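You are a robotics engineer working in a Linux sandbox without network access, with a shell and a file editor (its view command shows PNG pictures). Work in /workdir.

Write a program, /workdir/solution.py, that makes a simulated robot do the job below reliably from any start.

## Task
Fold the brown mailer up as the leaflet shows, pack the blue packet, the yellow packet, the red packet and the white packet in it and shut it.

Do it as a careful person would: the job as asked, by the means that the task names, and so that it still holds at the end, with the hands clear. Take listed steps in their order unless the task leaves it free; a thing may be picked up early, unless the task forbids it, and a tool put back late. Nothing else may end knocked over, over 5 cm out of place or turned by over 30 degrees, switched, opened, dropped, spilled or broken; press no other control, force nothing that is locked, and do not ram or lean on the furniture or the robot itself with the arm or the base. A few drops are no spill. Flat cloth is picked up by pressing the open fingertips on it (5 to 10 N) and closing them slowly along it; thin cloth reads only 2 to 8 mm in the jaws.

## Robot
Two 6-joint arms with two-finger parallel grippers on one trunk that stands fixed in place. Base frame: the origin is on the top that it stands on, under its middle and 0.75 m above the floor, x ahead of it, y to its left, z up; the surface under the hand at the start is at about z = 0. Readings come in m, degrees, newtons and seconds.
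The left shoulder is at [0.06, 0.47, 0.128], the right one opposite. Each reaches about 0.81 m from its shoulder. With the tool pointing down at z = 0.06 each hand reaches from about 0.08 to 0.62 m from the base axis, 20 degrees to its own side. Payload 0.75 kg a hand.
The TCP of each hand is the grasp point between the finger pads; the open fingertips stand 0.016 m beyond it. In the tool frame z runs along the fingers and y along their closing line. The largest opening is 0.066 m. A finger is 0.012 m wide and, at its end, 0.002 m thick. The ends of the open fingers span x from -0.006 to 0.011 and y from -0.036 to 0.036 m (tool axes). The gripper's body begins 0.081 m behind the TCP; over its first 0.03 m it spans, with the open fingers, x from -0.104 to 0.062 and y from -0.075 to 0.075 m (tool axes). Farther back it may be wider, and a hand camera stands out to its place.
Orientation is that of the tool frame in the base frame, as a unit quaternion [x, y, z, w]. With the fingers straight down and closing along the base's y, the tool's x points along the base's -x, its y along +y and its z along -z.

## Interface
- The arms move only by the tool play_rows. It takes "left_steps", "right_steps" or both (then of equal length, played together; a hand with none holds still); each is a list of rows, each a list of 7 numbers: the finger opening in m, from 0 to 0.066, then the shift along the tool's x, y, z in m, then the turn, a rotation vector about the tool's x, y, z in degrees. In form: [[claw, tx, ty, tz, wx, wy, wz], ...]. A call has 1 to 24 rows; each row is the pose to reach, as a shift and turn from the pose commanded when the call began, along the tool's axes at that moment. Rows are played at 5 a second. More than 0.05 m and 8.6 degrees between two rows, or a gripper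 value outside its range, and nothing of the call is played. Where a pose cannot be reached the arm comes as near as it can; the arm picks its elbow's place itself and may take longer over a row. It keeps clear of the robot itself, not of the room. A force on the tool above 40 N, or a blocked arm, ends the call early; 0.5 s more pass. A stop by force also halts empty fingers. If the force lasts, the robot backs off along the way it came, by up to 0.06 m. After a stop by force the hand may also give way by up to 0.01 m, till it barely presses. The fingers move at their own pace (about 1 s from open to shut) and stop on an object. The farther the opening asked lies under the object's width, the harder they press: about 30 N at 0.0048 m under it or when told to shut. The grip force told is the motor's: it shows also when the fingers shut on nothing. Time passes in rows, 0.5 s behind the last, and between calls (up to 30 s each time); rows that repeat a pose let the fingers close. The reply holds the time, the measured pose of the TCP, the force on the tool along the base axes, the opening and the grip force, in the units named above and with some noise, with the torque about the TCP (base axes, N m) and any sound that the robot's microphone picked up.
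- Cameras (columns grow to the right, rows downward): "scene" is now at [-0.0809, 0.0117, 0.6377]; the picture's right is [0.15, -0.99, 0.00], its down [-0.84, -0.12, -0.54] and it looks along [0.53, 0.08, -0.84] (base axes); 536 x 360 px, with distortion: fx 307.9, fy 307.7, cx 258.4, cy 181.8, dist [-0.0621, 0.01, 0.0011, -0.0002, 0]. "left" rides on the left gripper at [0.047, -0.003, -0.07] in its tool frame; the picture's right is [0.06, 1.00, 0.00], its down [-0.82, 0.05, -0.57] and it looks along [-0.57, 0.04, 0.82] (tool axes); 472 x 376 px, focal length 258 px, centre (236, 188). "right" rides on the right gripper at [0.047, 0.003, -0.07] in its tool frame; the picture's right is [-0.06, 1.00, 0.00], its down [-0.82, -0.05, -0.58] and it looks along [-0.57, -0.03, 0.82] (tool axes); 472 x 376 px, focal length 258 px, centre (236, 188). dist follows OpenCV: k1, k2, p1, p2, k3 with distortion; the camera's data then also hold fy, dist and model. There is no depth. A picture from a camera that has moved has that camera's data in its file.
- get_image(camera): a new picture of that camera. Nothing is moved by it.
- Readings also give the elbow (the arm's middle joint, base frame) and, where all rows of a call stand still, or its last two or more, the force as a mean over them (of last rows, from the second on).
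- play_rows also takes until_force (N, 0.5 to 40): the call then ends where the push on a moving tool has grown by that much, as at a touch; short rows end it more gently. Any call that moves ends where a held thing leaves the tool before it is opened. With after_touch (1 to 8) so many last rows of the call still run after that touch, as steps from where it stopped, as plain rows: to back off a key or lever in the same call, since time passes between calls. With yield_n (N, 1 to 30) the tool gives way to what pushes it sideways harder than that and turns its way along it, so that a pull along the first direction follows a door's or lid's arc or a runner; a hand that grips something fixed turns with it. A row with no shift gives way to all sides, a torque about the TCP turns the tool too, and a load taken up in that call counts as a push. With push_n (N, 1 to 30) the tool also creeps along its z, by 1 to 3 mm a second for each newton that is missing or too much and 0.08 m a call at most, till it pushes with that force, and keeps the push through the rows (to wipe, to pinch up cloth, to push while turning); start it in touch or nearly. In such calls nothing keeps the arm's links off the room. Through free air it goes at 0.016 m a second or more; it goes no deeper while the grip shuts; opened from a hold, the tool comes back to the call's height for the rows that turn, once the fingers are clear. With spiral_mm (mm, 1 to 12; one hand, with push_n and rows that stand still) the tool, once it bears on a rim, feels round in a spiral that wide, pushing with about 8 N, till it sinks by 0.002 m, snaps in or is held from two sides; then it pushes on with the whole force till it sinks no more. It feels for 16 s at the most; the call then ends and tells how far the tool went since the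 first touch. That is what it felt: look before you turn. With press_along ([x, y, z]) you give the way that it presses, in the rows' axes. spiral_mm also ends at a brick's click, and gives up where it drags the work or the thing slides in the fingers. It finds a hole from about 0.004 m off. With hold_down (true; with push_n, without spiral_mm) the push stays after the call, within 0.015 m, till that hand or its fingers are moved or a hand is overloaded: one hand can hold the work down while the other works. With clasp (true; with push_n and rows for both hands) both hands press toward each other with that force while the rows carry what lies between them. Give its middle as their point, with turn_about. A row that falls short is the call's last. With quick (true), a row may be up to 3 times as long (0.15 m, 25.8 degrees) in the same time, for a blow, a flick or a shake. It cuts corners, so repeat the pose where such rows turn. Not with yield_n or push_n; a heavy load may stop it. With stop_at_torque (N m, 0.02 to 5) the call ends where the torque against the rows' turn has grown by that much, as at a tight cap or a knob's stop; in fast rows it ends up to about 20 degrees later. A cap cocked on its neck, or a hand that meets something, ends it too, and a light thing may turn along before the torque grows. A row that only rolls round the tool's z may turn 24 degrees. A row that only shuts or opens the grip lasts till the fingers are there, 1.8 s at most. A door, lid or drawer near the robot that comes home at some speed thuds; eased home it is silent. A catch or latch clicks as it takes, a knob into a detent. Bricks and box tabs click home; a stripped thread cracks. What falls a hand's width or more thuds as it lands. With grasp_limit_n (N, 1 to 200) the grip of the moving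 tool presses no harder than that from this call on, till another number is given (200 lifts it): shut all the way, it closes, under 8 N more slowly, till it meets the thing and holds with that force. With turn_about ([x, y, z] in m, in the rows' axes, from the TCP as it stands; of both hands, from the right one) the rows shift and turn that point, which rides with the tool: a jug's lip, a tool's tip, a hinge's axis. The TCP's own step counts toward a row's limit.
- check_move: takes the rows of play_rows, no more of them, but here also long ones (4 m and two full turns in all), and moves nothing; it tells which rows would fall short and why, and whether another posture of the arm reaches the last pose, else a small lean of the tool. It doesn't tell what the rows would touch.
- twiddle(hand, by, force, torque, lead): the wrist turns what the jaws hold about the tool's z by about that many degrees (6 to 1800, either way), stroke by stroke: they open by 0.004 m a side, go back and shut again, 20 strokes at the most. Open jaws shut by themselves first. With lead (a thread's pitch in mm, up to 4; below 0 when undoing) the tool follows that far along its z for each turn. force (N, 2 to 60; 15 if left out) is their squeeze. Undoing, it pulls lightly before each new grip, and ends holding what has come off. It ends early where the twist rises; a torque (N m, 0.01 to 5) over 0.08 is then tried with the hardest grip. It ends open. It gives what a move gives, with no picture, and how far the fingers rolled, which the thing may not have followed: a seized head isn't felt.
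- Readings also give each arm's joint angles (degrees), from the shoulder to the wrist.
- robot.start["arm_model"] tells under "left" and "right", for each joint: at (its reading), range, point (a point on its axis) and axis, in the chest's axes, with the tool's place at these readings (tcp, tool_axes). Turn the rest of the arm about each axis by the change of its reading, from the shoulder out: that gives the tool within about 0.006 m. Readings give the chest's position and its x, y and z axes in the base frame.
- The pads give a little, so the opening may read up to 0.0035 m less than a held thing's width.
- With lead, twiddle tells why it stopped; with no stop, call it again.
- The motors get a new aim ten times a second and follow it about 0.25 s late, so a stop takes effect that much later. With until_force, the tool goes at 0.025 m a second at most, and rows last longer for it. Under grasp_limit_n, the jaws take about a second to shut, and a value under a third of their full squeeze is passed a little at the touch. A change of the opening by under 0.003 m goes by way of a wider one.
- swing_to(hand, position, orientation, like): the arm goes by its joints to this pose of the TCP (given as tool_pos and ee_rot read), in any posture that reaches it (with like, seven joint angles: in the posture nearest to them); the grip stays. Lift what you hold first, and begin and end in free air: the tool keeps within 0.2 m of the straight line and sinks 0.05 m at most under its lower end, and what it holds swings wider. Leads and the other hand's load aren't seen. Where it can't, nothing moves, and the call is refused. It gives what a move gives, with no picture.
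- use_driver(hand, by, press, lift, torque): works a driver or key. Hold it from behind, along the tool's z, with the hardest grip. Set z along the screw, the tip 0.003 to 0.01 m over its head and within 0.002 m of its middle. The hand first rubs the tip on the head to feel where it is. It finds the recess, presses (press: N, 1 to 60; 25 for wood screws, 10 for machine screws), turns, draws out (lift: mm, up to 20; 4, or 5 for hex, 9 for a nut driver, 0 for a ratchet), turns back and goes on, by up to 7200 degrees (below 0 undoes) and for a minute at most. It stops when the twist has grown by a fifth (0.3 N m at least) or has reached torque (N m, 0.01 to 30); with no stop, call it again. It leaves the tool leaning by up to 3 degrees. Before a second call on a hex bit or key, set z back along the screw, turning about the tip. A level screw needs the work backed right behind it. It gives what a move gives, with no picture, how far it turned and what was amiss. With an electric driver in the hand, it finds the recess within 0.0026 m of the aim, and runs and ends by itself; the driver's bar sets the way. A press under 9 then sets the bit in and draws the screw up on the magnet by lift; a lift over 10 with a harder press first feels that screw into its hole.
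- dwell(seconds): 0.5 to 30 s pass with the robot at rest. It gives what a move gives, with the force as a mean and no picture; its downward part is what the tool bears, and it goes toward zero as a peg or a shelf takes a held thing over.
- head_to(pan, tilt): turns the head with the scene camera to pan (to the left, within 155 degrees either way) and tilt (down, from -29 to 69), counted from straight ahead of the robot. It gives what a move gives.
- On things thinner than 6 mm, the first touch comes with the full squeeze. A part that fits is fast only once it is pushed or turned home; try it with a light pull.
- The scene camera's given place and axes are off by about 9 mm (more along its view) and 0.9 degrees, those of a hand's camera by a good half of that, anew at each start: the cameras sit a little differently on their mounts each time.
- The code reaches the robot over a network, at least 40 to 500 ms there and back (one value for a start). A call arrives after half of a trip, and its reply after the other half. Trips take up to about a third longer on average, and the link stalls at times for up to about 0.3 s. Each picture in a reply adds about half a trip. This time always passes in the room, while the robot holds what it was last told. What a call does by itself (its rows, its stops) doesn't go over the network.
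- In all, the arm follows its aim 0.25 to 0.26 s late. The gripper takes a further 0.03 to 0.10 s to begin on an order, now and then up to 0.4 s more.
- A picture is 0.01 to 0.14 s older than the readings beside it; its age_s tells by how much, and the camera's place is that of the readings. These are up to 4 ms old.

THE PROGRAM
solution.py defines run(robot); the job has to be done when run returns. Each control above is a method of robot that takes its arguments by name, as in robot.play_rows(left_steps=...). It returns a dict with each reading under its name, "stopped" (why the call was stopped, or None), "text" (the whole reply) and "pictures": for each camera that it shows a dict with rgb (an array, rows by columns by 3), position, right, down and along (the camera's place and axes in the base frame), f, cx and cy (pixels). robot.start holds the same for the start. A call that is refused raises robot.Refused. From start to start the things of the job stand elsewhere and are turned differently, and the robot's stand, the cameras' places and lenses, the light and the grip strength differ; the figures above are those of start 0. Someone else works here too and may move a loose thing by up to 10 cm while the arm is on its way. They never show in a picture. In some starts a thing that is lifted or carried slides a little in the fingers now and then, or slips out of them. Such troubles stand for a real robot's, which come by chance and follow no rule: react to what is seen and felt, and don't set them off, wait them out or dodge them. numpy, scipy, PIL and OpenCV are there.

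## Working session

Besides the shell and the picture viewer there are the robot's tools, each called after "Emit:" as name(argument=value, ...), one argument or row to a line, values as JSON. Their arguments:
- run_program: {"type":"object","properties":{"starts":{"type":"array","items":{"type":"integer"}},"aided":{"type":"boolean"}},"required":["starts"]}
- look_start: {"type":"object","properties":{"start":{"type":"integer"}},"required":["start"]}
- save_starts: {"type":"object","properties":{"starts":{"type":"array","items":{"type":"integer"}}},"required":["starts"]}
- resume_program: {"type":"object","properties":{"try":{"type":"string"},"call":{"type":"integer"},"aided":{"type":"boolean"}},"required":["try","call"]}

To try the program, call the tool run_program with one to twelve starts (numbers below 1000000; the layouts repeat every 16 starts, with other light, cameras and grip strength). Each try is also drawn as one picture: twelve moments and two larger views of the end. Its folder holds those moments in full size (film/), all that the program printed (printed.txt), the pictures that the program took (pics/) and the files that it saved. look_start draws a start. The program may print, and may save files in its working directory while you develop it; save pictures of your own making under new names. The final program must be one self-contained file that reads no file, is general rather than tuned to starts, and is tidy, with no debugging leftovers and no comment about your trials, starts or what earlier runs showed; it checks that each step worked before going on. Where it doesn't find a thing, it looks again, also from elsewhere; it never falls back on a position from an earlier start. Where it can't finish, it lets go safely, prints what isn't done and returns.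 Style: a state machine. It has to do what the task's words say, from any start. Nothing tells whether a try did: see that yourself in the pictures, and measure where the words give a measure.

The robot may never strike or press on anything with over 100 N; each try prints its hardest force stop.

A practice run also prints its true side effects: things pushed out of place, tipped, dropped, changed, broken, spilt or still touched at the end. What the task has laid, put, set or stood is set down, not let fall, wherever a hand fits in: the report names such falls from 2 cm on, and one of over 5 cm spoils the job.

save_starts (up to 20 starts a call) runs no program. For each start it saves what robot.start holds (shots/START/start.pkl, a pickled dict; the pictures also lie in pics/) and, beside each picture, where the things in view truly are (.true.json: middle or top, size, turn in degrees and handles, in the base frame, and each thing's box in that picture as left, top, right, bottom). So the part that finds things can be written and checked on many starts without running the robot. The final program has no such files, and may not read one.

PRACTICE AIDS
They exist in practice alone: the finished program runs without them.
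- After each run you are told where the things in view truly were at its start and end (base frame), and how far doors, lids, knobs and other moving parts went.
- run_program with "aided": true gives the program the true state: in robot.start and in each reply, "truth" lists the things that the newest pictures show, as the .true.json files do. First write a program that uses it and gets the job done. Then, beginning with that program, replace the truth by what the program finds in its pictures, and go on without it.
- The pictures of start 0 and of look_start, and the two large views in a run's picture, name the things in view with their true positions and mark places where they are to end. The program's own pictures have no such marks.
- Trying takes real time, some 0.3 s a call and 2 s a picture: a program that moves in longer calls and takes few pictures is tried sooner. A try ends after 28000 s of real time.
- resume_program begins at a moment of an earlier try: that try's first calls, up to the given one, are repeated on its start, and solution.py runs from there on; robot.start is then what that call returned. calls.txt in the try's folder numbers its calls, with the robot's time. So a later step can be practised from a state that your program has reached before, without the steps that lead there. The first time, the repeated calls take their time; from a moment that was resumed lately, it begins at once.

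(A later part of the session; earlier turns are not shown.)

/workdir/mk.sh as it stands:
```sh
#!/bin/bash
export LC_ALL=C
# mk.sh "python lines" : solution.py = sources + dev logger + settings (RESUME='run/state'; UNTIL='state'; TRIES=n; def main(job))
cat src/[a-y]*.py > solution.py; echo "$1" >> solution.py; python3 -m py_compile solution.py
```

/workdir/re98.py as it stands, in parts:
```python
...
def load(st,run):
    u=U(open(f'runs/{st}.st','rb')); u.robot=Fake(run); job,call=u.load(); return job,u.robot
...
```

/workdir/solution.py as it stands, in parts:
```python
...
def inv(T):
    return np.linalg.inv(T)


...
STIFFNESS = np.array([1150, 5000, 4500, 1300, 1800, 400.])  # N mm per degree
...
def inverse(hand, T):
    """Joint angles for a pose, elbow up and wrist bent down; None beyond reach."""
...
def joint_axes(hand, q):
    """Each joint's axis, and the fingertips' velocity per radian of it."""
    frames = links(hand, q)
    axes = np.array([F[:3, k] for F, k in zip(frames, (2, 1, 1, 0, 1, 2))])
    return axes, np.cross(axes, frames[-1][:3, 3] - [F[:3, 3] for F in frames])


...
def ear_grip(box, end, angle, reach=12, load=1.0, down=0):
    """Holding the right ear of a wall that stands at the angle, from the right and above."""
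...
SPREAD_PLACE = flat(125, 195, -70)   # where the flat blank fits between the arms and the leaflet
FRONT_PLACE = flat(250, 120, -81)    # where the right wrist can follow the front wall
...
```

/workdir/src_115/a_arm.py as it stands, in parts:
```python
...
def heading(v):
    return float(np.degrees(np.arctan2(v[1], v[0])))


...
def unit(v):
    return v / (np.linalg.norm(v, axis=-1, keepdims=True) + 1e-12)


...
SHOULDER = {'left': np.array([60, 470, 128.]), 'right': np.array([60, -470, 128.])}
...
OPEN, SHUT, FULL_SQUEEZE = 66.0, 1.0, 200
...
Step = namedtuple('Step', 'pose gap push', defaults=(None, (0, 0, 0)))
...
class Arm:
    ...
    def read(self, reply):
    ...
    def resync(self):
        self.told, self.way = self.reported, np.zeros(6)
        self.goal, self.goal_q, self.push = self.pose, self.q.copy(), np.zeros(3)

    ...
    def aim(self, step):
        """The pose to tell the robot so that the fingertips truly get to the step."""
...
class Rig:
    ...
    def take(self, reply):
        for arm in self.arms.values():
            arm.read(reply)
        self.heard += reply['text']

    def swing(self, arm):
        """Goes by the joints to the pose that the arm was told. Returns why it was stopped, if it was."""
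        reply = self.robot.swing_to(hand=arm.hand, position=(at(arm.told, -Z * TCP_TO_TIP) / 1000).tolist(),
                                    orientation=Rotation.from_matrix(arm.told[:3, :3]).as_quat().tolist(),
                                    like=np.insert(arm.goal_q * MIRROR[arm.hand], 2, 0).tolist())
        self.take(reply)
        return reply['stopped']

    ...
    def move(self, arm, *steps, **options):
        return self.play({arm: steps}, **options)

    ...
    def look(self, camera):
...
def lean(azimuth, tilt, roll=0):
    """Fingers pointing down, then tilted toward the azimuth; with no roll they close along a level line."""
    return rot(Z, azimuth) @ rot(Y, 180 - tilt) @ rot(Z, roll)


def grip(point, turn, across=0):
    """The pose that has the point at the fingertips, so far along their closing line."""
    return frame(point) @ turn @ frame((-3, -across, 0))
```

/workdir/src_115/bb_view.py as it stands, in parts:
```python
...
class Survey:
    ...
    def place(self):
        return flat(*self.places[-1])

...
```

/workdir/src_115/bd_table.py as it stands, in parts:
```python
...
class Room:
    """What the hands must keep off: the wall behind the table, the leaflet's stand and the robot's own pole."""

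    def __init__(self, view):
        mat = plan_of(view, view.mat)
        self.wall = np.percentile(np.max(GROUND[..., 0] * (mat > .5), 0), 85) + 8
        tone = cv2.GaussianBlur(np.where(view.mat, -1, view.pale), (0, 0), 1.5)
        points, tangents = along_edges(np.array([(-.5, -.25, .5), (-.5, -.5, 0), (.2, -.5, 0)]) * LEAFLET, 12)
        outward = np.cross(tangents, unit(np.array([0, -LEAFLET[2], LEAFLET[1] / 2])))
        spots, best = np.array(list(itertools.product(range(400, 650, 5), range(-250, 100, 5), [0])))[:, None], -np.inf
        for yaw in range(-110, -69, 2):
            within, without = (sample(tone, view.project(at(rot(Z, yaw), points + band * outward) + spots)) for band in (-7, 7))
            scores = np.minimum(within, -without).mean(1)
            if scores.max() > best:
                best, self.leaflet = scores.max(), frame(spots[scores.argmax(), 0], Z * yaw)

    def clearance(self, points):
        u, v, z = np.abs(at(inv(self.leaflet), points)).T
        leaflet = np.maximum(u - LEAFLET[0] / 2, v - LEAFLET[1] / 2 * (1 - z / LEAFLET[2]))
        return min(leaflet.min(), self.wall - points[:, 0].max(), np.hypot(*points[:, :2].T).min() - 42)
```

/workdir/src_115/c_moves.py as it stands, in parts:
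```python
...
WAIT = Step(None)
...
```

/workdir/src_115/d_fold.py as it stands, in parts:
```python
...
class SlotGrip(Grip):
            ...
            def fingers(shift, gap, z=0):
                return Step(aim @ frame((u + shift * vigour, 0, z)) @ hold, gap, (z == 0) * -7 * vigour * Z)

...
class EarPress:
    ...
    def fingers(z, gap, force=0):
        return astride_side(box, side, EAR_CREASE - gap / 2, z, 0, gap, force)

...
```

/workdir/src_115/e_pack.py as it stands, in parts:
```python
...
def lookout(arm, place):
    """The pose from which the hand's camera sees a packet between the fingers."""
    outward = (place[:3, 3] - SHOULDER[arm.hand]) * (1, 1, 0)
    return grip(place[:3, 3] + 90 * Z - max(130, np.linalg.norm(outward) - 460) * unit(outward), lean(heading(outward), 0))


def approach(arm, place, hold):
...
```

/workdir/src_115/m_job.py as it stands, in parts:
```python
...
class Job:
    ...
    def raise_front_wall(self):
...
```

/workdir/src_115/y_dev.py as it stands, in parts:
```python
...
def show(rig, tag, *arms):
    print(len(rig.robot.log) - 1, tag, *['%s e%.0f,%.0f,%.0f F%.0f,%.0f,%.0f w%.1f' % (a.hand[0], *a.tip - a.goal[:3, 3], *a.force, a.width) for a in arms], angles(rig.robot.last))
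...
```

```bash
cd /workdir && python3 - <<'E'
p='src/e_pack.py'; s=open(p).read()
old="""    outward = (place[:3, 3] - SHOULDER[arm.hand]) * (1, 1, 0)
    return grip(place[:3, 3] + 90 * Z - max(130, np.linalg.norm(outward) - 460) * unit(outward), lean(heading(outward), 0))
"""
new="""    outward = (place[:3, 3] - SHOULDER[arm.hand]) * (1, 1, 0)
    radius = np.clip(np.linalg.norm(outward) - 130, 180, 460)
    return grip(place[:3, 3] + 90 * Z - outward + radius * unit(outward), lean(heading(outward), 0))
"""
assert old in s; s=s.replace(old,new).replace('sees a packet between the fingers."""','sees a packet between the fingers; it keeps off the arm\'s foot."""'); open(p,'w').write(s)
p='src/bd_table.py'; s=open(p).read()
old="""        return min(leaflet.min(), self.wall - points[:, 0].max(), np.hypot(*points[:, :2].T).min() - 42)"""
new="""        foot = np.maximum(np.hypot(*(np.abs(points) - SHOULDER['left'])[:, :2].T) - 105, points[:, 2] - 65)
        return min(leaflet.min(), foot.min(), self.wall - points[:, 0].max(), np.hypot(*points[:, :2].T).min() - 42)"""
new="""        feet = [np.maximum(np.hypot(*(points - shoulder)[:, :2].T) - 105, points[:, 2] - 65) for shoulder in SHOULDER.values()]
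        return min(leaflet.min(), np.min(feet), self.wall - points[:, 0].max(), np.hypot(*points[:, :2].T).min() - 42)"""
assert old in s; s=s.replace(old,new).replace("the leaflet's stand and the robot's own pole.","the leaflet's stand, the robot's pole and the arms' feet."); open(p,'w').write(s)
E
sed -n 163,216p runs/116_start140482/calls.txt | awk '{printf "%s:%s:%s ",$1,$2,$4}'; echo; sed -n 265,300p runs/116_start140482/calls.txt | awk '{printf "%s:%s:%s ",$1,$2,$4}'; python3 strip.py 116_start140482 192 314; grep -h "raise front wall" runs/*/printed.txt | cut -c1-90 | sort | uniq -c; grep -l "raise front wall" runs/*/printed.txt
```

```text
163:288.0:play_rows 164:290.9:play_rows 165:292.3:play_rows 166:297.0:play_rows 167:298.4:play_rows 168:298.5:get_image 169:301.9:get_image 170:306.4:play_rows 171:309.2:play_rows 172:312.2:play_rows 173:312.3:get_image 174:318.4:play_rows 175:318.4:get_image 176:326.2:play_rows 177:326.9:play_rows 178:328.5:play_rows 179:329.3:play_rows 180:331.3:play_rows 181:334.5:play_rows 182:335.3:swing_to 183:336.1:swing_to 184:338.3:play_rows 185:339.1:play_rows 186:339.9:play_rows 187:344.5:play_rows 188:346.3:play_rows 189:347.5:play_rows 190:350.6:play_rows 191:351.3:swing_to 192:352.1:swing_to 193:352.2:get_image 194:356.5:play_rows 195:359.7:play_rows 196:362.7:play_rows 197:362.8:get_image 198:366.9:play_rows 199:367.0:get_image 200:374.4:play_rows 201:375.2:play_rows 202:376.8:play_rows 203:377.6:play_rows 204:379.6:play_rows 205:382.9:play_rows 206:383.8:swing_to 207:384.6:swing_to 208:386.7:play_rows 209:387.5:play_rows 210:388.3:play_rows 211:392.9:play_rows 212:394.7:play_rows 213:395.9:play_rows 214:398.9:play_rows 215:399.7:swing_to 216:400.4:swing_to 
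265:497.3:get_image 266:501.5:play_rows 267:504.7:play_rows 268:507.3:play_rows 269:507.4:get_image 270:515.0:play_rows 271:515.8:play_rows 272:517.4:play_rows 273:518.2:play_rows 274:520.2:play_rows 275:523.8:play_rows 276:525.4:play_rows 277:526.6:play_rows 278:529.6:play_rows 279:529.6:get_image 280:537.3:play_rows 281:538.5:play_rows 282:539.5:play_rows 283:540.3:play_rows 284:541.2:play_rows 285:542.2:play_rows 286:542.3:get_image 287:547.4:play_rows 288:549.4:play_rows 289:552.8:play_rows 290:558.2:play_rows 291:559.0:play_rows 292:563.8:play_rows 293:565.6:play_rows 294:566.4:play_rows 295:567.2:play_rows 296:570.2:play_rows 297:572.8:play_rows 298:574.0:play_rows 299:578.6:play_rows 300:578.7:get_image       1 raise front wall: stopped (right hand): the force on the tool passed its limit at 40 N (th
      1 raise front wall: stopped in row 10 (right hand): the force on the tool passed its limit a
      1 raise front wall: stopped in row 11 (right hand): the force on the tool passed its limit a
      1 raise front wall: stopped in row 12 (right hand): the force on the tool passed its limit a
runs/116_start140482/printed.txt
```

View /workdir/v/strip.png

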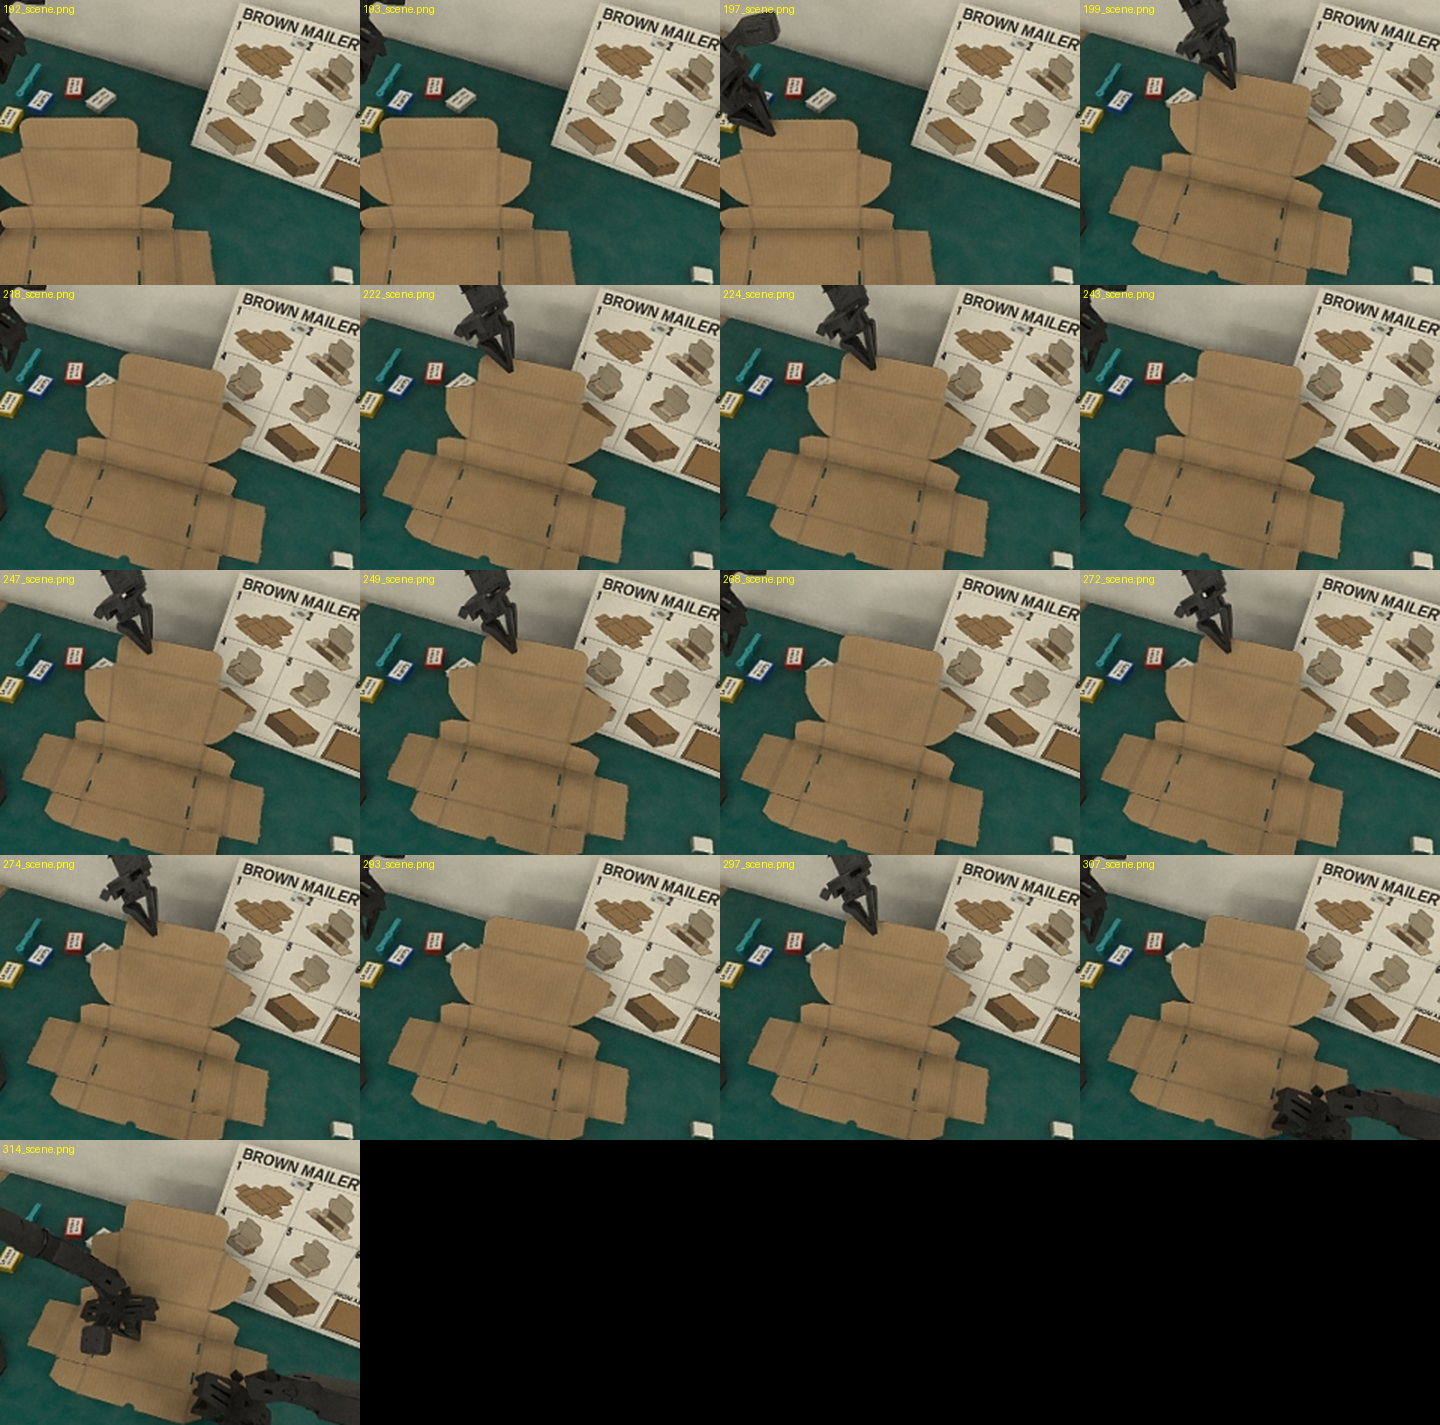

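```bash
cd /workdir && for f in $(ls runs/0[89]*/out.txt runs/1*/out.txt 2>/dev/null); do grep -h "\.grasp_ear" $f | awk '{printf "%s %s %s | ",$4,$5,$6}'; echo; done | grep . | tail -n 40; python3 - <<'E'
from solution import *
np.set_printoptions(suppress=True,precision=1)
for box,end in ((SPREAD_PLACE,1),(FRONT_PLACE,-1)):
    for reach in (40,12):
        p=ear_grip(box,end,0,reach).pose; q=inverse('right',p); print(p[:3,3],p[:3,0],p[:3,1],p[:3,2],q)
        J=joint_axes('right',q)[1]; C=J.T@np.diag(np.radians(1/STIFFNESS))@J; print('k',np.linalg.inv(C)[:,2], 1/C[2,2])
E
```

```text
e3,-1,1 F-2,-9,6 w1.9 | e-0,1,0 F-4,-13,7 w1.9 | e1,-2,-3 F-2,-13,5 w1.9 | 
e4,0,4 F-9,-19,7 w1.7 | e1,1,3 F-3,-15,11 w1.7 | e1,-1,-3 F-2,-13,5 w2.0 | 
e5,-1,4 F-9,-23,8 w1.8 | e1,0,2 F-3,-11,8 w1.8 | e2,-2,-3 F-2,-12,3 w1.8 | 
e5,-2,3 F-10,-24,8 w1.9 | e1,1,3 F-4,-16,12 w1.9 | e1,-2,-3 F-2,-10,5 w1.9 | 
e4,-1,2 F-4,-11,7 w1.9 | e2,2,5 F-4,-15,11 w1.9 | e2,-1,-2 F-2,-12,4 w1.9 | 
e2,-2,3 F-10,-24,9 w1.8 | e0,4,3 F-2,-8,9 w1.8 | e2,-0,-2 F-3,-12,2 w1.8 | 
e4,-1,3 F-8,-20,6 w2.0 | e1,3,4 F-2,-6,6 w2.2 | e2,-2,-2 F-1,-11,5 w2.0 | 
e3,-1,2 F-9,-20,5 w1.8 | e1,1,5 F-5,-16,13 w1.8 | e0,-1,-2 F-2,-11,3 w1.9 | 
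e5,-1,6 F-10,-23,9 w1.8 | e-0,-0,3 F-3,-13,11 w1.8 | e-0,-0,-3 F-2,-9,4 w1.8 | 
e3,0,-0 F-0,-5,6 w1.8 | e0,2,3 F-2,-13,9 w1.8 | e-0,-0,-1 F-3,-10,1 w1.8 | 
e3,0,4 F-9,-20,7 w1.7 | e0,1,4 F-3,-14,10 w1.7 | e1,-2,-3 F-1,-10,5 w1.9 | 
e4,-0,1 F-8,-18,5 w1.9 | e2,1,4 F-5,-18,13 w1.9 | e1,-0,-2 F-2,-11,4 w1.9 | 
e4,-1,2 F-10,-21,6 w2.0 | e1,2,2 F-3,-12,10 w2.0 | e1,-1,-3 F-2,-9,3 w2.0 | 
e4,0,0 F-9,-18,5 w2.0 | e1,4,6 F-3,-11,11 w2.0 | e2,0,-2 F-1,-8,5 w2.0 | 
e2,-0,2 F-6,-15,5 w2.1 | e1,-0,3 F-4,-15,8 w2.1 | e2,-2,-2 F-3,-12,3 w2.1 | 
e3,-1,3 F-6,-14,6 w2.0 | e2,-0,3 F-3,-14,11 w2.0 | e1,-0,-2 F-1,-8,4 w2.0 | 
e2,-1,3 F-9,-21,7 w1.7 | e0,0,2 F-4,-15,7 w1.7 | e-1,-1,-2 F-3,-9,1 w1.7 | 
e4,-3,1 F-10,-22,6 w1.8 | e-0,2,2 F-3,-13,9 w1.8 | e0,-1,-3 F-3,-11,3 w1.8 | 
e3,-0,2 F-9,-19,5 w1.9 | e1,1,3 F-4,-14,10 w1.9 | e1,-1,-2 F-2,-11,4 w2.1 | 
e2,-2,1 F-6,-16,6 w2.0 | e1,1,3 F-2,-11,7 w2.0 | e0,-0,-2 F-2,-10,2 w2.0 | 
e6,-0,4 F-8,-21,8 w2.0 | e2,0,2 F-3,-14,9 w1.9 | e1,-3,-3 F-2,-11,4 w2.0 | 
e4,-1,2 F-6,-17,7 w2.0 | e-0,2,2 F-4,-13,7 w2.0 | e1,-0,-3 F-2,-10,3 w2.0 | 
e3,-1,-0 F-9,-21,6 w1.7 | e0,2,5 F-4,-15,12 w1.7 | e1,-0,-3 F-1,-8,4 w1.7 | 
e0,0,-1 F-6,-11,3 w0.0 | e3,-1,2 F-10,-23,7 w1.9 | e0,1,0 F-3,-9,5 w1.9 | e1,-2,-3 F-2,-12,5 w1.9 | 
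e3,0,1 F-8,-15,5 w1.7 | e0,1,3 F-4,-13,10 w1.7 | e1,-1,-2 F-2,-10,4 w2.0 | 
e2,-2,-0 F-10,-21,5 w1.9 | e1,2,3 F-3,-12,9 w1.9 | e-0,-2,-3 F-3,-11,4 w2.2 | 
e3,-2,2 F-10,-25,8 w1.8 | e1,2,4 F-4,-15,12 w2.1 | e0,-1,-4 F-2,-10,4 w1.8 | 
e3,-1,2 F-9,-19,6 w1.9 | e0,2,4 F-3,-11,8 w1.9 | e-0,-0,-1 F-2,-10,3 w1.9 | 
e4,-1,4 F-10,-23,8 w1.7 | e1,1,5 F-4,-16,13 w1.7 | e1,-1,-2 F-2,-9,3 w1.7 | 
e3,-0,2 F-7,-16,6 w1.8 | e2,1,5 F-3,-17,14 w2.0 | e1,-2,-4 F-3,-13,4 w1.8 | 
e4,-1,3 F-6,-16,7 w1.8 | e1,1,2 F-4,-14,9 w2.0 | e1,-2,-4 F-2,-11,5 w1.8 | 
e2,-1,2 F-8,-19,6 w1.8 | e2,2,4 F-4,-15,12 w1.8 | e0,-1,-3 F-3,-11,3 w1.8 | 
e3,-1,-0 F-9,-22,6 w1.8 | e1,1,-0 F-3,-12,6 w1.8 | e1,-2,-4 F-2,-12,5 w1.9 | 
e3,-1,3 F-9,-19,6 w1.9 | e-0,4,3 F-3,-10,8 w1.9 | e1,0,-3 F-3,-11,4 w1.9 | 
e4,-1,3 F-11,-24,8 w1.8 | e-1,2,5 F-3,-11,9 w2.0 | e-0,-2,-3 F-2,-11,4 w1.8 | 
e2,-0,-0 F-9,-19,5 w1.8 | e1,1,1 F-3,-12,8 w1.8 | e1,-1,-2 F-3,-10,4 w1.8 | 
e3,-1,2 F-9,-20,7 w1.9 | e-0,2,2 F-3,-10,10 w1.9 | e0,-1,-2 F-2,-10,5 w1.9 | 
e5,-1,4 F-8,-21,8 w1.8 | e1,1,3 F-3,-13,8 w1.8 | e2,-2,-3 F-1,-11,5 w1.8 | 
e4,-4,4 F-10,-25,8 w1.8 | e-0,3,4 F-3,-10,8 w2.0 | e0,-1,-3 F-2,-12,5 w2.0 | 
e3,-1,3 F-9,-21,7 w1.8 | e0,1,0 F-2,-8,6 w1.8 | e1,-1,-4 F-1,-8,4 w1.8 | 
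[270.6 109.2  32.1] [-0.9 -0.3  0. ] [-0.3  0.7  0.6] [-0.2  0.6 -0.8] [60.1 41.  72.1 42.2 47.  16. ]
k [-0.3 -1.   0.9] 0.513922321995742
[264.5 126.1  10.7] [-0.9 -0.3  0. ] [-0.3  0.7  0.6] [-0.2  0.6 -0.8] [61.6 45.3 68.5 42.3 45.6 16.8]
k [-0.3 -1.1  0.9] 0.4983827236992892
[163.3 -20.   36.1] [1.  0.2 0. ] [ 0.1 -0.9 -0.5] [-0.1  0.5 -0.9] [  70.7   13.2  114.5   29.7   28.6 -141.6]
k [-0.3 -1.5  1.8] 0.813792034998272
[161.1  -6.2  11.9] [1.  0.2 0. ] [ 0.1 -0.9 -0.5] [-0.1  0.5 -0.9] [  71.7   18.   112.8   32.2   25.5 -143.6]
k [-0.3 -1.6  1.8] 0.8060225642173037
```

```bash
cd /workdir && ./mk.sh "UNTIL='fold_ears'; TRIES=3"
```

```text
(no output)
```

Emit:
run_program(
  starts=[140482,140534,130210],
  aided=true,
)

```text
start 140482: the program ran to its end; ended at 419 s after 226 calls; force stops 1, the hardest at 40 N; side effects: none; picture: runs/119_start140482/film.png
truly, at the start (base frame, m): brown mailer middle [0.096, 0.29, 0.002], turned -88.0 degrees; blue packet middle [0.376, 0.109, 0.008], turned 13.0 degrees; brown mailer inside top [0.1, 0.29, 0.003], turned -88.0 degrees; yellow packet middle [0.233, 0.055, 0.008], turned -90.0 degrees; red packet middle [0.502, 0.428, 0.008], turned 22.0 degrees; white packet middle [0.304, -0.028, 0.008], turned -69.0 degrees; leaflet middle [0.494, -0.56, 0.133], turned -90.0 degrees; large grey hook middle [0.301, -0.376, 0.005], turned -10.0 degrees; brown mailer left lid wing middle [0.288, 0.417, 0.002], turned to 0.0 degrees (shut 90.0, open 0.0); brown mailer lid middle [0.29, 0.296, 0.002], turned to -0.0 degrees (shut 90.0, open 0.0); brown mailer tuck flap middle [0.383, 0.299, 0.002], turned to -0.0 degrees (shut 90.0, open 0.0); brown mailer left back ear middle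 [0.188, 0.428, 0.002], turned to 0.0 degrees (shut 90.0, open 0.0); white neck cover middle [0.275, -0.26, 0.007], turned -78.0 degrees; brown mailer back wall middle [0.194, 0.293, 0.002], turned to -0.0 degrees (shut 90.0, open 0.0); black grip pad middle [0.195, -0.305, 0.004], turned -105.0 degrees; white hanger frame middle [0.157, -0.56, 0.01], turned -90.0 degrees
truly, at the end (base frame, m): brown mailer middle [0.245, 0.128, 0.002], turned -81.0 degrees; blue packet middle [0.423, 0.482, 0.008], turned -179.0 degrees; brown mailer inside top [0.249, 0.129, 0.003], turned -81.0 degrees; yellow packet middle [0.342, 0.523, 0.008], turned 10.0 degrees; red packet middle [0.502, 0.428, 0.008], turned 22.0 degrees; white packet middle [0.496, 0.346, 0.008], turned -16.0 degrees; brown mailer left lid wing middle [0.337, 0.265, 0.122], turned to 0.6 degrees (shut 90.0, open 0.0); white neck cover middle [0.275, -0.26, 0.007], turned -78.0 degrees; wide steel spring middle [0.2, -0.235, 0.01], turned -70.0 degrees; black grip pad middle [0.195, -0.305, 0.004], turned -105.0 degrees; brown mailer left back ear middle [0.299, 0.274, 0.03], turned to 0.7 degrees (shut 90.0, open 0.0); large grey hook middle [0.301, -0.376, 0.005], turned -10.0 degrees; brown mailer left inner wall middle [0.211, 0.334, 0.002], turned to 0.2 degrees (shut 90.0, open 0.0); brown mailer left wall top middle [0.216, 0.3, 0.002], turned to 0.4 degrees (shut 90.0, open 0.0); white hanger lever middle [0.094, -0.216, 0.004], turned -85.0 degrees; brown mailer right inner wall middle [0.279, -0.078, 0.002], turned to -0.0 degrees (shut 90.0, open 0.0)
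truly, parts that move: brown mailer left lid wing turns from 90 (shut) to 0 (open) degrees: 0 at the start, 0 to 0.6 on the way, 0.6 at the end; brown mailer lid turns from 90 (shut) to 0 (open) degrees: -0 at the start, -0.1 to 0.8 on the way, 0.8 at the end; brown mailer tuck flap turns from 90 (shut) to 0 (open) degrees: -0 at the start, -0.3 to 1.1 on the way, 1.1 at the end; brown mailer left back ear turns from 90 (shut) to 0 (open) degrees: 0 at the start, 0 to 0.8 on the way, 0.7 at the end; brown mailer back wall turns from 90 (shut) to 0 (open) degrees: -0 at the start, -0.6 to 140.3 on the way, 68.1 at the end; brown mailer left outer wall turns from 90 (shut) to 0 (open) degrees: 0 at the start, 0 to 0.5 on the way, 0 at the end; brown mailer right lid wing turns from 90 (shut) to 0 (open) degrees: 0 at the start, 0 to 0.1 on the way, 0.1 at the end; brown mailer right back ear turns from 90 (shut) to 0 (open) degrees: 0 at the start, -33.7 to 49.6 on the way, 0.9 at the end

start 140534: the program ran to its end; ended at 429 s after 219 calls; force stops 0; side effects: none; picture: runs/119_start140534/film.png
truly, at the start (base frame, m): brown mailer middle [0.096, 0.266, 0.002], turned -92.0 degrees; blue packet middle [0.499, 0.289, 0.008], turned 32.0 degrees; brown mailer inside top [0.1, 0.266, 0.003], turned -92.0 degrees; yellow packet middle [0.257, 0.033, 0.008], turned -13.0 degrees; red packet middle [0.455, 0.384, 0.008], turned -107.0 degrees; white packet middle [0.227, -0.085, 0.008], turned -3.0 degrees; leaflet middle [0.494, -0.56, 0.133], turned -90.0 degrees; large grey hook middle [0.301, -0.376, 0.005], turned -10.0 degrees; brown mailer left lid wing middle [0.297, 0.379, 0.002], turned to 0.0 degrees (shut 90.0, open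 0.0); teal dryer arm middle [0.475, 0.548, 0.008], turned -173.0 degrees; white neck cover middle [0.275, -0.26, 0.007], turned -78.0 degrees; brown mailer left back ear middle [0.198, 0.397, 0.002], turned to 0.0 degrees (shut 90.0, open 0.0); black grip pad middle [0.195, -0.305, 0.004], turned -105.0 degrees; white hanger frame middle [0.157, -0.56, 0.01], turned -90.0 degrees; brown mailer tuck flap middle [0.383, 0.254, 0.002], turned to -0.0 degrees (shut 90.0, open 0.0); brown mailer lid middle [0.29, 0.258, 0.002], turned to -0.0 degrees (shut 90.0, open 0.0)
truly, at the end (base frame, m): brown mailer middle [0.255, 0.118, 0.002], turned -82.0 degrees; brown mailer inside top [0.259, 0.119, 0.003], turned -82.0 degrees; yellow packet middle [0.432, 0.483, 0.008], turned -177.0 degrees; red packet middle [0.536, 0.464, 0.008], turned 70.0 degrees; white packet middle [0.343, 0.455, 0.008], turned -146.0 degrees; brown mailer left lid wing middle [0.345, 0.254, 0.124], turned to 0.8 degrees (shut 90.0, open 0.0); white neck cover middle [0.275, -0.26, 0.007], turned -78.0 degrees; wide steel spring middle [0.2, -0.235, 0.01], turned -70.0 degrees; black grip pad middle [0.195, -0.305, 0.004], turned -105.0 degrees; large grey hook middle [0.301, -0.376, 0.005], turned -10.0 degrees; brown mailer left back ear middle [0.311, 0.263, 0.03], turned to -1.0 degrees (shut 90.0, open 0.0); brown mailer left inner wall middle [0.224, 0.325, 0.002], turned to 0.2 degrees (shut 90.0, open 0.0); brown mailer left wall top middle [0.229, 0.291, 0.002], turned to 0.4 degrees (shut 90.0, open 0.0); brown mailer right inner wall middle [0.286, -0.089, 0.003], turned to -0.0 degrees (shut 90.0, open 0.0); white hanger lever middle [0.094, -0.216, 0.004], turned -85.0 degrees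; brown mailer left outer wall middle [0.234, 0.257, 0.002], turned to 0.0 degrees (shut 90.0, open 0.0)
truly, parts that move: brown mailer left lid wing turns from 90 (shut) to 0 (open) degrees: 0 at the start, 0 to 0.8 on the way, 0.8 at the end; brown mailer left back ear turns from 90 (shut) to 0 (open) degrees: 0 at the start, -1.1 to 0.5 on the way, -1 at the end; brown mailer tuck flap turns from 90 (shut) to 0 (open) degrees: -0 at the start, -0.7 to 1.4 on the way, 0 at the end; brown mailer lid turns from 90 (shut) to 0 (open) degrees: -0 at the start, -0.6 to 2.5 on the way, 0.6 at the end; brown mailer left outer wall turns from 90 (shut) to 0 (open) degrees: 0 at the start, 0 to 0.7 on the way, 0 at the end; brown mailer back wall turns from 90 (shut) to 0 (open) degrees: -0 at the start, -2.5 to 140.2 on the way, 70.4 at the end; brown mailer right lid wing turns from 90 (shut) to 0 (open) degrees: 0 at the start, -1.4 to 0.8 on the way, 0.8 at the end; brown mailer right back ear turns from 90 (shut) to 0 (open) degrees: 0 at the start, -33.2 to 49.8 on the way, 0.1 at the end

start 130210: the program ran to its end; ended at 459 s after 251 calls; force stops 1, the hardest at 45 N; side effects: none; picture: runs/119_start130210/film.png
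truly, at the start (base frame, m): brown mailer middle [0.096, 0.29, 0.002], turned -88.0 degrees; blue packet middle [0.376, 0.109, 0.008], turned 13.0 degrees; brown mailer inside top [0.1, 0.29, 0.003], turned -88.0 degrees; yellow packet middle [0.233, 0.055, 0.008], turned -90.0 degrees; red packet middle [0.502, 0.428, 0.008], turned 22.0 degrees; white packet middle [0.304, -0.028, 0.008], turned -69.0 degrees; leaflet middle [0.494, -0.56, 0.133], turned -90.0 degrees; large grey hook middle [0.301, -0.376, 0.005], turned -10.0 degrees; white neck cover middle [0.275, -0.26, 0.007], turned -78.0 degrees; brown mailer left lid wing middle [0.288, 0.417, 0.002], turned to 0.0 degrees (shut 90.0, open 0.0); brown mailer lid middle [0.29, 0.296, 0.002], turned to -0.0 degrees (shut 90.0, open 0.0); brown mailer left back ear middle [0.188, 0.428, 0.002], turned to 0.0 degrees (shut 90.0, open 0.0); brown mailer back wall middle [0.194, 0.293, 0.002], turned to -0.0 degrees (shut 90.0, open 0.0); black grip pad middle [0.195, -0.305, 0.004], turned -105.0 degrees; white hanger frame middle [0.157, -0.56, 0.01], turned -90.0 degrees; brown mailer tuck flap middle [0.383, 0.299, 0.002], turned to -0.0 degrees (shut 90.0, open 0.0)
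truly, at the end (base frame, m): brown mailer middle [0.251, 0.129, 0.002], turned -81.0 degrees; blue packet middle [0.427, 0.482, 0.008], turned -179.0 degrees; brown mailer inside top [0.255, 0.129, 0.003], turned -81.0 degrees; yellow packet middle [0.338, 0.51, 0.008], turned 7.0 degrees; red packet middle [0.502, 0.428, 0.008], turned 22.0 degrees; white packet middle [0.389, 0.607, 0.008], turned 21.0 degrees; brown mailer left lid wing middle [0.346, 0.265, 0.122], turned to 0.3 degrees (shut 90.0, open 0.0); white neck cover middle [0.275, -0.26, 0.007], turned -78.0 degrees; wide steel spring middle [0.2, -0.235, 0.01], turned -70.0 degrees; black grip pad middle [0.195, -0.305, 0.004], turned -105.0 degrees; brown mailer left back ear middle [0.308, 0.273, 0.03], turned to 1.0 degrees (shut 90.0, open 0.0); brown mailer left inner wall middle [0.22, 0.335, 0.002], turned to 0.1 degrees (shut 90.0, open 0.0); large grey hook middle [0.301, -0.376, 0.005], turned -10.0 degrees; brown mailer left wall top middle [0.225, 0.301, 0.002], turned to 0.3 degrees (shut 90.0, open 0.0); white hanger lever middle [0.094, -0.216, 0.004], turned -85.0 degrees; brown mailer right inner wall middle [0.282, -0.078, 0.002], turned to 0.2 degrees (shut 90.0, open 0.0)
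truly, parts that move: brown mailer left lid wing turns from 90 (shut) to 0 (open) degrees: 0 at the start, 0 to 0.3 on the way, 0.3 at the end; brown mailer lid turns from 90 (shut) to 0 (open) degrees: -0 at the start, -0.2 to 0.4 on the way, 0.3 at the end; brown mailer left back ear turns from 90 (shut) to 0 (open) degrees: 0 at the start, 0 to 1.1 on the way, 1 at the end; brown mailer back wall turns from 90 (shut) to 0 (open) degrees: -0 at the start, -0.1 to 139.7 on the way, 68.1 at the end; brown mailer tuck flap turns from 90 (shut) to 0 (open) degrees: -0 at the start, -0.7 to 0.1 on the way, 0.1 at the end; brown mailer left outer wall turns from 90 (shut) to 0 (open) degrees: 0 at the start, 0 to 0.6 on the way, 0 at the end; brown mailer right lid wing turns from 90 (shut) to 0 (open) degrees: 0 at the start, 0 to 0.2 on the way, 0.2 at the end; brown mailer right back ear turns from 90 (shut) to 0 (open) degrees: 0 at the start, -31.9 to 48.7 on the way, 1.4 at the end
```

```bash
cd /workdir && cp solution_115.py solution.py && sed -n '/STATE raise_back_wall/,$p' runs/119_start140482/out.txt | cut -c1-150 | head -n 60; echo; grep -B7 -A1 "STOP" runs/119_start130210/out.txt | cut -c1-130 | head -n 30; echo; sed -n '/STATE raise_back_wall/,$p' runs/119_start140534/out.txt | cut -c1-130 | head -n 24
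```

```text
153 STATE raise_back_wall call 153 M120,198,2/-71/0
154 LOOK recheck q0 124,196,-70 err 4.5,-1.7,0.3
155  .travel<hover l e-1,-0,-0 F-2,8,1 w63.2 
156  .hover<__init__ l e-2,0,-1 F-0,-2,4 w63.2 
157  .feel_down l e-2,-1,-1 F-1,-2,4 w63.2 
158  .feel_down l e-2,-0,-1 F0,-2,5 w63.2 
159  .feel_down l e-2,-0,1 F-3,5,11 w62.4 M120,197,2/-71/0
160  .__init__<raise_back_wall l e2,2,-0 F-4,9,11 w41.2 M121,198,2/-71/0
161  .slide l e-1,2,-2 F-2,6,6 w41.2 M117,196,2/-70/0
162 LOOK raise_back_wall q0 121,195,-70 err 5.0,-0.5,-0.2
163  .travel<hover r e2,0,-1 F-6,-12,2 w66.0 M118,195,2/-70/0
164  .hover<get_under_ear r e2,0,-0 F1,2,4 w66.0 
165  .get_under_ear l e-0,1,-1 F1,0,-9 w41.2 r e2,-0,-1 F2,2,4 w66.0 M118,196,13/-70/3
166  .get_under_ear r e0,-0,-1 F-9,-14,1 w66.0 M118,195,13/-70/3
167  .bear l e-1,2,-0 F-4,7,20 w41.2 M118,197,2/-70/0 rbe=16
168  .grasp_ear r e4,-1,1 F-9,-21,5 w2.0 rbe=50
169  .roll_wall r e6,-4,-2 F11,9,-10 w2.4 M118,196,2/-70/0 bw=55 rbe=22
170  .roll_wall r e6,-3,-2 F-9,-23,6 w2.4 bw=39 rbe=31
171  .release l e0,-0,1 F1,-2,-6 w54.4 M116,197,2/-69/0 bw=40
172  .travel<hover l e0,1,1 F0,-2,-7 w54.4 
173  .travel<hover l e-0,-1,0 F2,8,0 w0.0 
174  .hover<press l e1,0,-0 F-1,-1,5 w0.0 
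175  .feel_down l e1,1,1 F-2,0,11 w0.0 
176  .feel_down l e1,1,3 F-1,4,16 w0.0 
177  .press l e1,1,3 F-3,1,24 w0.0 
178  .roll_wall r e6,-2,-1 F3,2,1 w2.0 bw=124 rbe=-21
179  .raise_back_wall l e1,-0,2 F-1,-2,-6 w0.0 M115,196,2/-69/0
180  .roll_wall r e8,-1,2 F6,9,6 w2.4 bw=140 rbe=-34
181  .roll_wall r e-0,-1,-2 F-4,-9,4 w2.0 M111,197,5/-68/2 bw=76 fw=1 rbe=11 rfe=2 row=2
182  .withdraw<let_ear_go r e2,2,-1 F6,11,-5 w24.0 M110,195,2/-69/0 bw=71 rbe=1 row=0
183  .retire r e2,1,-0 F7,11,-6 w24.0 
184  .travel<retire r e0,-1,1 F0,1,-7 w24.0 
185  .travel<retire r e1,1,-0 F-0,1,-7 w24.0 
186  .travel<retire l e-3,2,-2 F5,5,-6 w0.0 
187  .travel<retire l e1,1,0 F-6,1,-4 w0.0 
188  .travel<retire l e2,1,1 F2,-0,4 w0.0 
189 LOOK raise_back_wall q0 114,193,-69 err 4.8,-1.1,-0.1
189 STATE raise_front_wall call 189 M110,195,2/-69/0 bw=71
190 LOOK recheck q0 114,193,-69 err 4.8,-1.0,-0.1
191  .travel<__init__ l e2,2,0 F-6,0,-6 w0.0 
192  .travel<__init__ l e2,2,-1 F6,0,5 w66.0 
193  .__init__<hold_flap l e3,-1,-2 F3,1,5 w2.0 
194 LOOK bring q0 114,193,-69 err 4.8,-1.3,-0.1
195  .carry<bring l e1,1,-1 F-0,0,3 w2.0 M243,124,2/-81/0
196 LOOK bring q0 248,123,-81 err 5.1,-0.9,-0.2
197  .travel<hover r e-0,2,-1 F-3,-9,1 w66.0 fw=1 rbe=1 rfe=1
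198  .hover<get_under_ear r e-1,2,-1 F2,2,4 w66.0 
199  .get_under_ear l e-1,1,-0 F11,-5,-0 w2.0 r e-2,0,-1 F-0,3,6 w66.0 M244,127,20/-81/5 bw=72
200  .get_under_ear r e-3,-1,-2 F-4,-9,1 w66.0 
201  .bear l e3,2,-0 F-6,5,1 w2.0 M247,126,8/-82/6 bw=71 rfe=7
202  .grasp_ear r e-1,2,0 F-2,-7,3 w2.0 M242,127,2/-82/0 bw=70 fw=-0 rfe=59 tf=1
203  .withdraw<release l e2,1,2 F2,-1,-4 w40.0 M242,128,2/-82/0
204  .retire l e1,1,-2 F11,-0,3 w40.0 
205  .travel<retire l e2,0,1 F7,-0,4 w40.0 
206 LOOK raise_front_wall q0 246,127,-82 err 4.3,-0.2,-0.2 rfe=-0(59)
207  .travel<hover l e-0,-0,-2 F-4,7,-2 w0.0 M242,129,2/-82/0
208  .hover<press l e-1,2,-4 F-0,-0,5 w0.0 
209  .feel_down l e-0,1,0 F0,3,12 w0.0 
210  .feel_down l e-0,1,2 F-1,6,14 w0.0 
211  .press l e0,1,2 F-2,6,25 w0.0 

92  .travel<locate_packets l e-1,2,1 F7,-1,2 w66.0 
93 LOOK spread_blank q0 99,287,-88 err 3.4,-2.2,-0.0
94  .travel<hover l e-1,2,-2 F1,-1,4 w61.5 
95  .hover<__init__ l e0,1,1 F1,-0,5 w61.5 
96  .feel_down l e0,1,-2 F2,-2,3 w61.5 
97  .feel_down l e1,2,-2 F2,-0,4 w61.6 
98  .feel_down l e1,1,-0 F5,13,17 w61.1 M96,289,2/-88/0
STOP 99 stopped in row 8 (left hand): the force on the tool passed its limit at 45 N (the readings are from after the stop); the c
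101  .__init__<spread_blank l e0,-0,-0 F-1,0,0 w57.2 
--
107 STATE spread_blank2 call 107 M96,289,2/-88/0
114 LOOK spread_blank q0 99,286,-87 err 3.2,-2.7,0.1
115  .travel<hover l e-1,0,-1 F1,-0,5 w63.1 
116  .hover<__init__ l e0,-0,-3 F1,0,4 w62.0 
117  .feel_down l e1,0,-3 F2,-0,6 w62.0 
118  .feel_down l e1,1,-1 F4,4,11 w61.7 
119  .__init__<spread_blank l e-1,0,0 F1,12,10 w41.3 M94,288,2/-88/0
STOP 120 stopped in row 7 (left hand): the held thing left the tool; the commanded pose is now the measured one
123  .slide l e-1,-0,-1 F-4,10,5 w37.7 M106,237,2/-80/0

146 STATE raise_back_wall call 146 M125,192,2/-70/0
147 LOOK recheck q0 123,196,-69 err -1.4,4.9,0.0
148  .travel<hover l e2,2,-2 F-2,9,1 w64.3 
149  .hover<__init__ l e0,3,-3 F1,-2,5 w64.3 
150  .feel_down l e0,-0,-2 F-0,-2,6 w64.3 
151  .feel_down l e0,-0,-0 F0,1,8 w64.3 
152  .__init__<raise_back_wall l e0,1,0 F-3,9,11 w41.3 M124,193,2/-70/0
153  .slide l e0,0,-2 F-3,10,2 w41.3 M125,191,2/-70/0
154 LOOK raise_back_wall q0 123,195,-69 err -1.2,4.9,0.2
155  .travel<hover r e-2,2,2 F-6,-12,2 w65.3 M125,190,2/-70/0
156  .hover<get_under_ear r e-2,2,-0 F1,1,5 w65.3 
157  .get_under_ear l e0,0,-2 F1,-0,-10 w41.3 r e-3,1,-2 F2,2,5 w65.3 M125,191,15/-70/1 bw=-2 rlw=-1
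158  .get_under_ear r e-1,-0,-2 F-8,-14,1 w65.3 M125,190,14/-70/3 bw=-2 rbe=1 tf=1
159  .bear l e1,-0,0 F0,-2,10 w41.3 M125,190,2/-70/0 bw=2 rbe=16 rlw=-0
160  .grasp_ear r e4,-2,2 F-8,-21,6 w1.9 bw=0 l=2 rbe=50
161  .roll_wall r e7,-2,-2 F12,10,-8 w3.6 M124,190,2/-69/0 bw=51 l=0 rbe=24
162  .roll_wall r e4,-4,-1 F-6,-18,5 w2.4 bw=39 rbe=32
163  .release l e2,-1,-3 F0,0,-9 w54.2 M123,191,2/-69/0
164  .travel<hover l e3,-1,-1 F0,0,-9 w54.2 
165  .travel<hover l e0,-0,-2 F2,9,-1 w0.0 bw=40 lfe=1
166  .hover<press l e-1,-0,-0 F-1,-2,4 w0.0 
167  .feel_down l e-1,-0,2 F-3,2,16 w0.0 
168  .press l e-1,-1,2 F-2,3,26 w0.0 
169  .roll_wall r e5,-2,0 F1,-2,3 w1.9 bw=124 rbe=-21
```

```bash
cd /workdir && grep -A1 STOP runs/119_start140482/out.txt | cut -c1-120; cat > ex/p116.py <<'E'
def main(job):
    L = job.robot
    u = U(open('/workdir/runs/119_start140482/raise_front_wall.st', 'rb')); u.robot = L; job, call = u.load()
    rig, m = job.rig, job.mailer
    rig.take(L.start)
    for a in rig.arms.values(): a.resync()
    rig.right.gap = OPEN
    show(rig, 'begin', rig.left, rig.right)
    m.box = FRONT_PLACE; box = m.look(); show(rig, 'look', rig.right)
    arm = rig.right
    arm.told = arm.aim(Step(arm.pose, OPEN, np.zeros(3))); rig.swing(arm)
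    rig.look('right')
    for s in (ear_grip(box, -1, 0, 40).pose, Step(None, 14), ear_grip(box, -1, 0, 30).pose, ear_grip(box, -1, 0, 20).pose, ear_grip(box, -1, 0).pose, Step(None, 0)):
        rig.move(arm, s, WAIT, speed=60); rig.look('right'); print(arm.q)
E
./mk.sh "$(cat ex/p116.py)"
```

```text
STOP 93 stopped in row 5 (left hand): the force on the tool passed its limit at 40 N (the readings are from after the st
95  .slide l e-0,-0,0 F-2,2,2 w41.2 M99,269,2/-84/0
```

Emit:
resume_program(
  try="116_start140482",
  call=180,
  aided=true,
)

```text
start 140482: the program ran to its end; ended at 331 s after 0 calls; force stops 0; side effects: sample box right front ear is still touched; sample box flap is still touched; picture: runs/120_start140482/film.png
truly, at the start (base frame, m): brown mailer middle [0.096, 0.29, 0.002], turned -88.0 degrees; blue packet middle [0.376, 0.109, 0.008], turned 13.0 degrees; brown mailer inside top [0.1, 0.29, 0.003], turned -88.0 degrees; yellow packet middle [0.233, 0.055, 0.008], turned -90.0 degrees; red packet middle [0.502, 0.428, 0.008], turned 22.0 degrees; white packet middle [0.304, -0.028, 0.008], turned -69.0 degrees; leaflet middle [0.494, -0.56, 0.133], turned -90.0 degrees; large grey hook middle [0.301, -0.376, 0.005], turned -10.0 degrees; brown mailer left lid wing middle [0.288, 0.417, 0.002], turned to 0.0 degrees (shut 90.0, open 0.0); brown mailer lid middle [0.29, 0.296, 0.002], turned to -0.0 degrees (shut 90.0, open 0.0); brown mailer tuck flap middle [0.383, 0.299, 0.002], turned to -0.0 degrees (shut 90.0, open 0.0); brown mailer left back ear middle [0.188, 0.428, 0.002], turned to 0.0 degrees (shut 90.0, open 0.0); white neck cover middle [0.275, -0.26, 0.007], turned -78.0 degrees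; brown mailer back wall middle [0.194, 0.293, 0.002], turned to -0.0 degrees (shut 90.0, open 0.0); black grip pad middle [0.195, -0.305, 0.004], turned -105.0 degrees; white hanger frame middle [0.157, -0.56, 0.01], turned -90.0 degrees
truly, at the end (base frame, m): brown mailer middle [0.248, 0.122, 0.006], turned -81.0 degrees; blue packet middle [0.424, 0.481, 0.008], turned -179.0 degrees; brown mailer inside top [0.252, 0.123, 0.007], turned -81.0 degrees; yellow packet middle [0.343, 0.52, 0.008], turned 9.0 degrees; red packet middle [0.502, 0.428, 0.008], turned 22.0 degrees; white packet middle [0.49, 0.347, 0.008], turned -16.0 degrees; brown mailer right front ear middle [0.173, -0.026, 0.016], turned to 6.2 degrees (shut 90.0, open 0.0); brown mailer tuck flap middle [0.373, 0.14, 0.214], turned to -0.4 degrees (shut 90.0, open 0.0); brown mailer right outer wall middle [0.269, -0.016, 0.006], turned to 0.5 degrees (shut 90.0, open 0.0); brown mailer lid middle [0.348, 0.137, 0.125], turned to 0.4 degrees (shut 90.0, open 0.0); brown mailer right wall top middle [0.274, -0.051, 0.006], turned to 0.0 degrees (shut 90.0, open 0.0); brown mailer left lid wing middle [0.33, 0.256, 0.127], turned to 0.7 degrees (shut 90.0, open 0.0); brown mailer right inner wall middle [0.279, -0.085, 0.007], turned to -0.0 degrees (shut 90.0, open 0.0); brown mailer front wall middle [0.152, 0.107, 0.013], turned to 0.8 degrees (shut 90.0, open 0.0); brown mailer right back ear middle [0.341, 0.0, 0.031], turned to 2.7 degrees (shut 90.0, open 0.0); brown mailer right lid wing middle [0.367, 0.018, 0.126], turned to 0.2 degrees (shut 90.0, open 0.0)
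truly, parts that move: brown mailer left lid wing turns from 90 (shut) to 0 (open) degrees: 0 at the start, 0 to 0.8 on the way, 0.7 at the end; brown mailer lid turns from 90 (shut) to 0 (open) degrees: -0 at the start, -0.1 to 0.4 on the way, 0.4 at the end; brown mailer tuck flap turns from 90 (shut) to 0 (open) degrees: -0 at the start, -0.4 to 0.9 on the way, -0.4 at the end; brown mailer left back ear turns from 90 (shut) to 0 (open) degrees: 0 at the start, 0 to 2 on the way, 1.2 at the end; brown mailer back wall turns from 90 (shut) to 0 (open) degrees: -0 at the start, -0.5 to 140.4 on the way, 72.3 at the end; brown mailer left outer wall turns from 90 (shut) to 0 (open) degrees: 0 at the start, 0 to 0.5 on the way, 0 at the end; brown mailer right lid wing turns from 90 (shut) to 0 (open) degrees: 0 at the start, 0 to 0.2 on the way, 0.2 at the end; brown mailer right back ear turns from 90 (shut) to 0 (open) degrees: 0 at the start, -32.5 to 49.5 on the way, 2.7 at the end
```

```bash
cd /workdir && cp solution_115.py solution.py && cat runs/120*/out.txt | cut -c1-170
```

```text
EXC KeyError('left') [('__init__', 1615), ('__init__', 257), ('<genexpr>', 257), ('__init__', 154)]
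END M248,122,6/-81/4 bw=74 rbe=3 rfe=6 b -327,229,-98 y -378,156,90 r -262,298,103 w -184,274,65
```

```bash
cd /workdir && ./mk.sh "$(cat ex/p116.py; echo 'Job.__init__ = lambda s, r: setattr(s, "robot", r)')"
```

```text
(no output)
```

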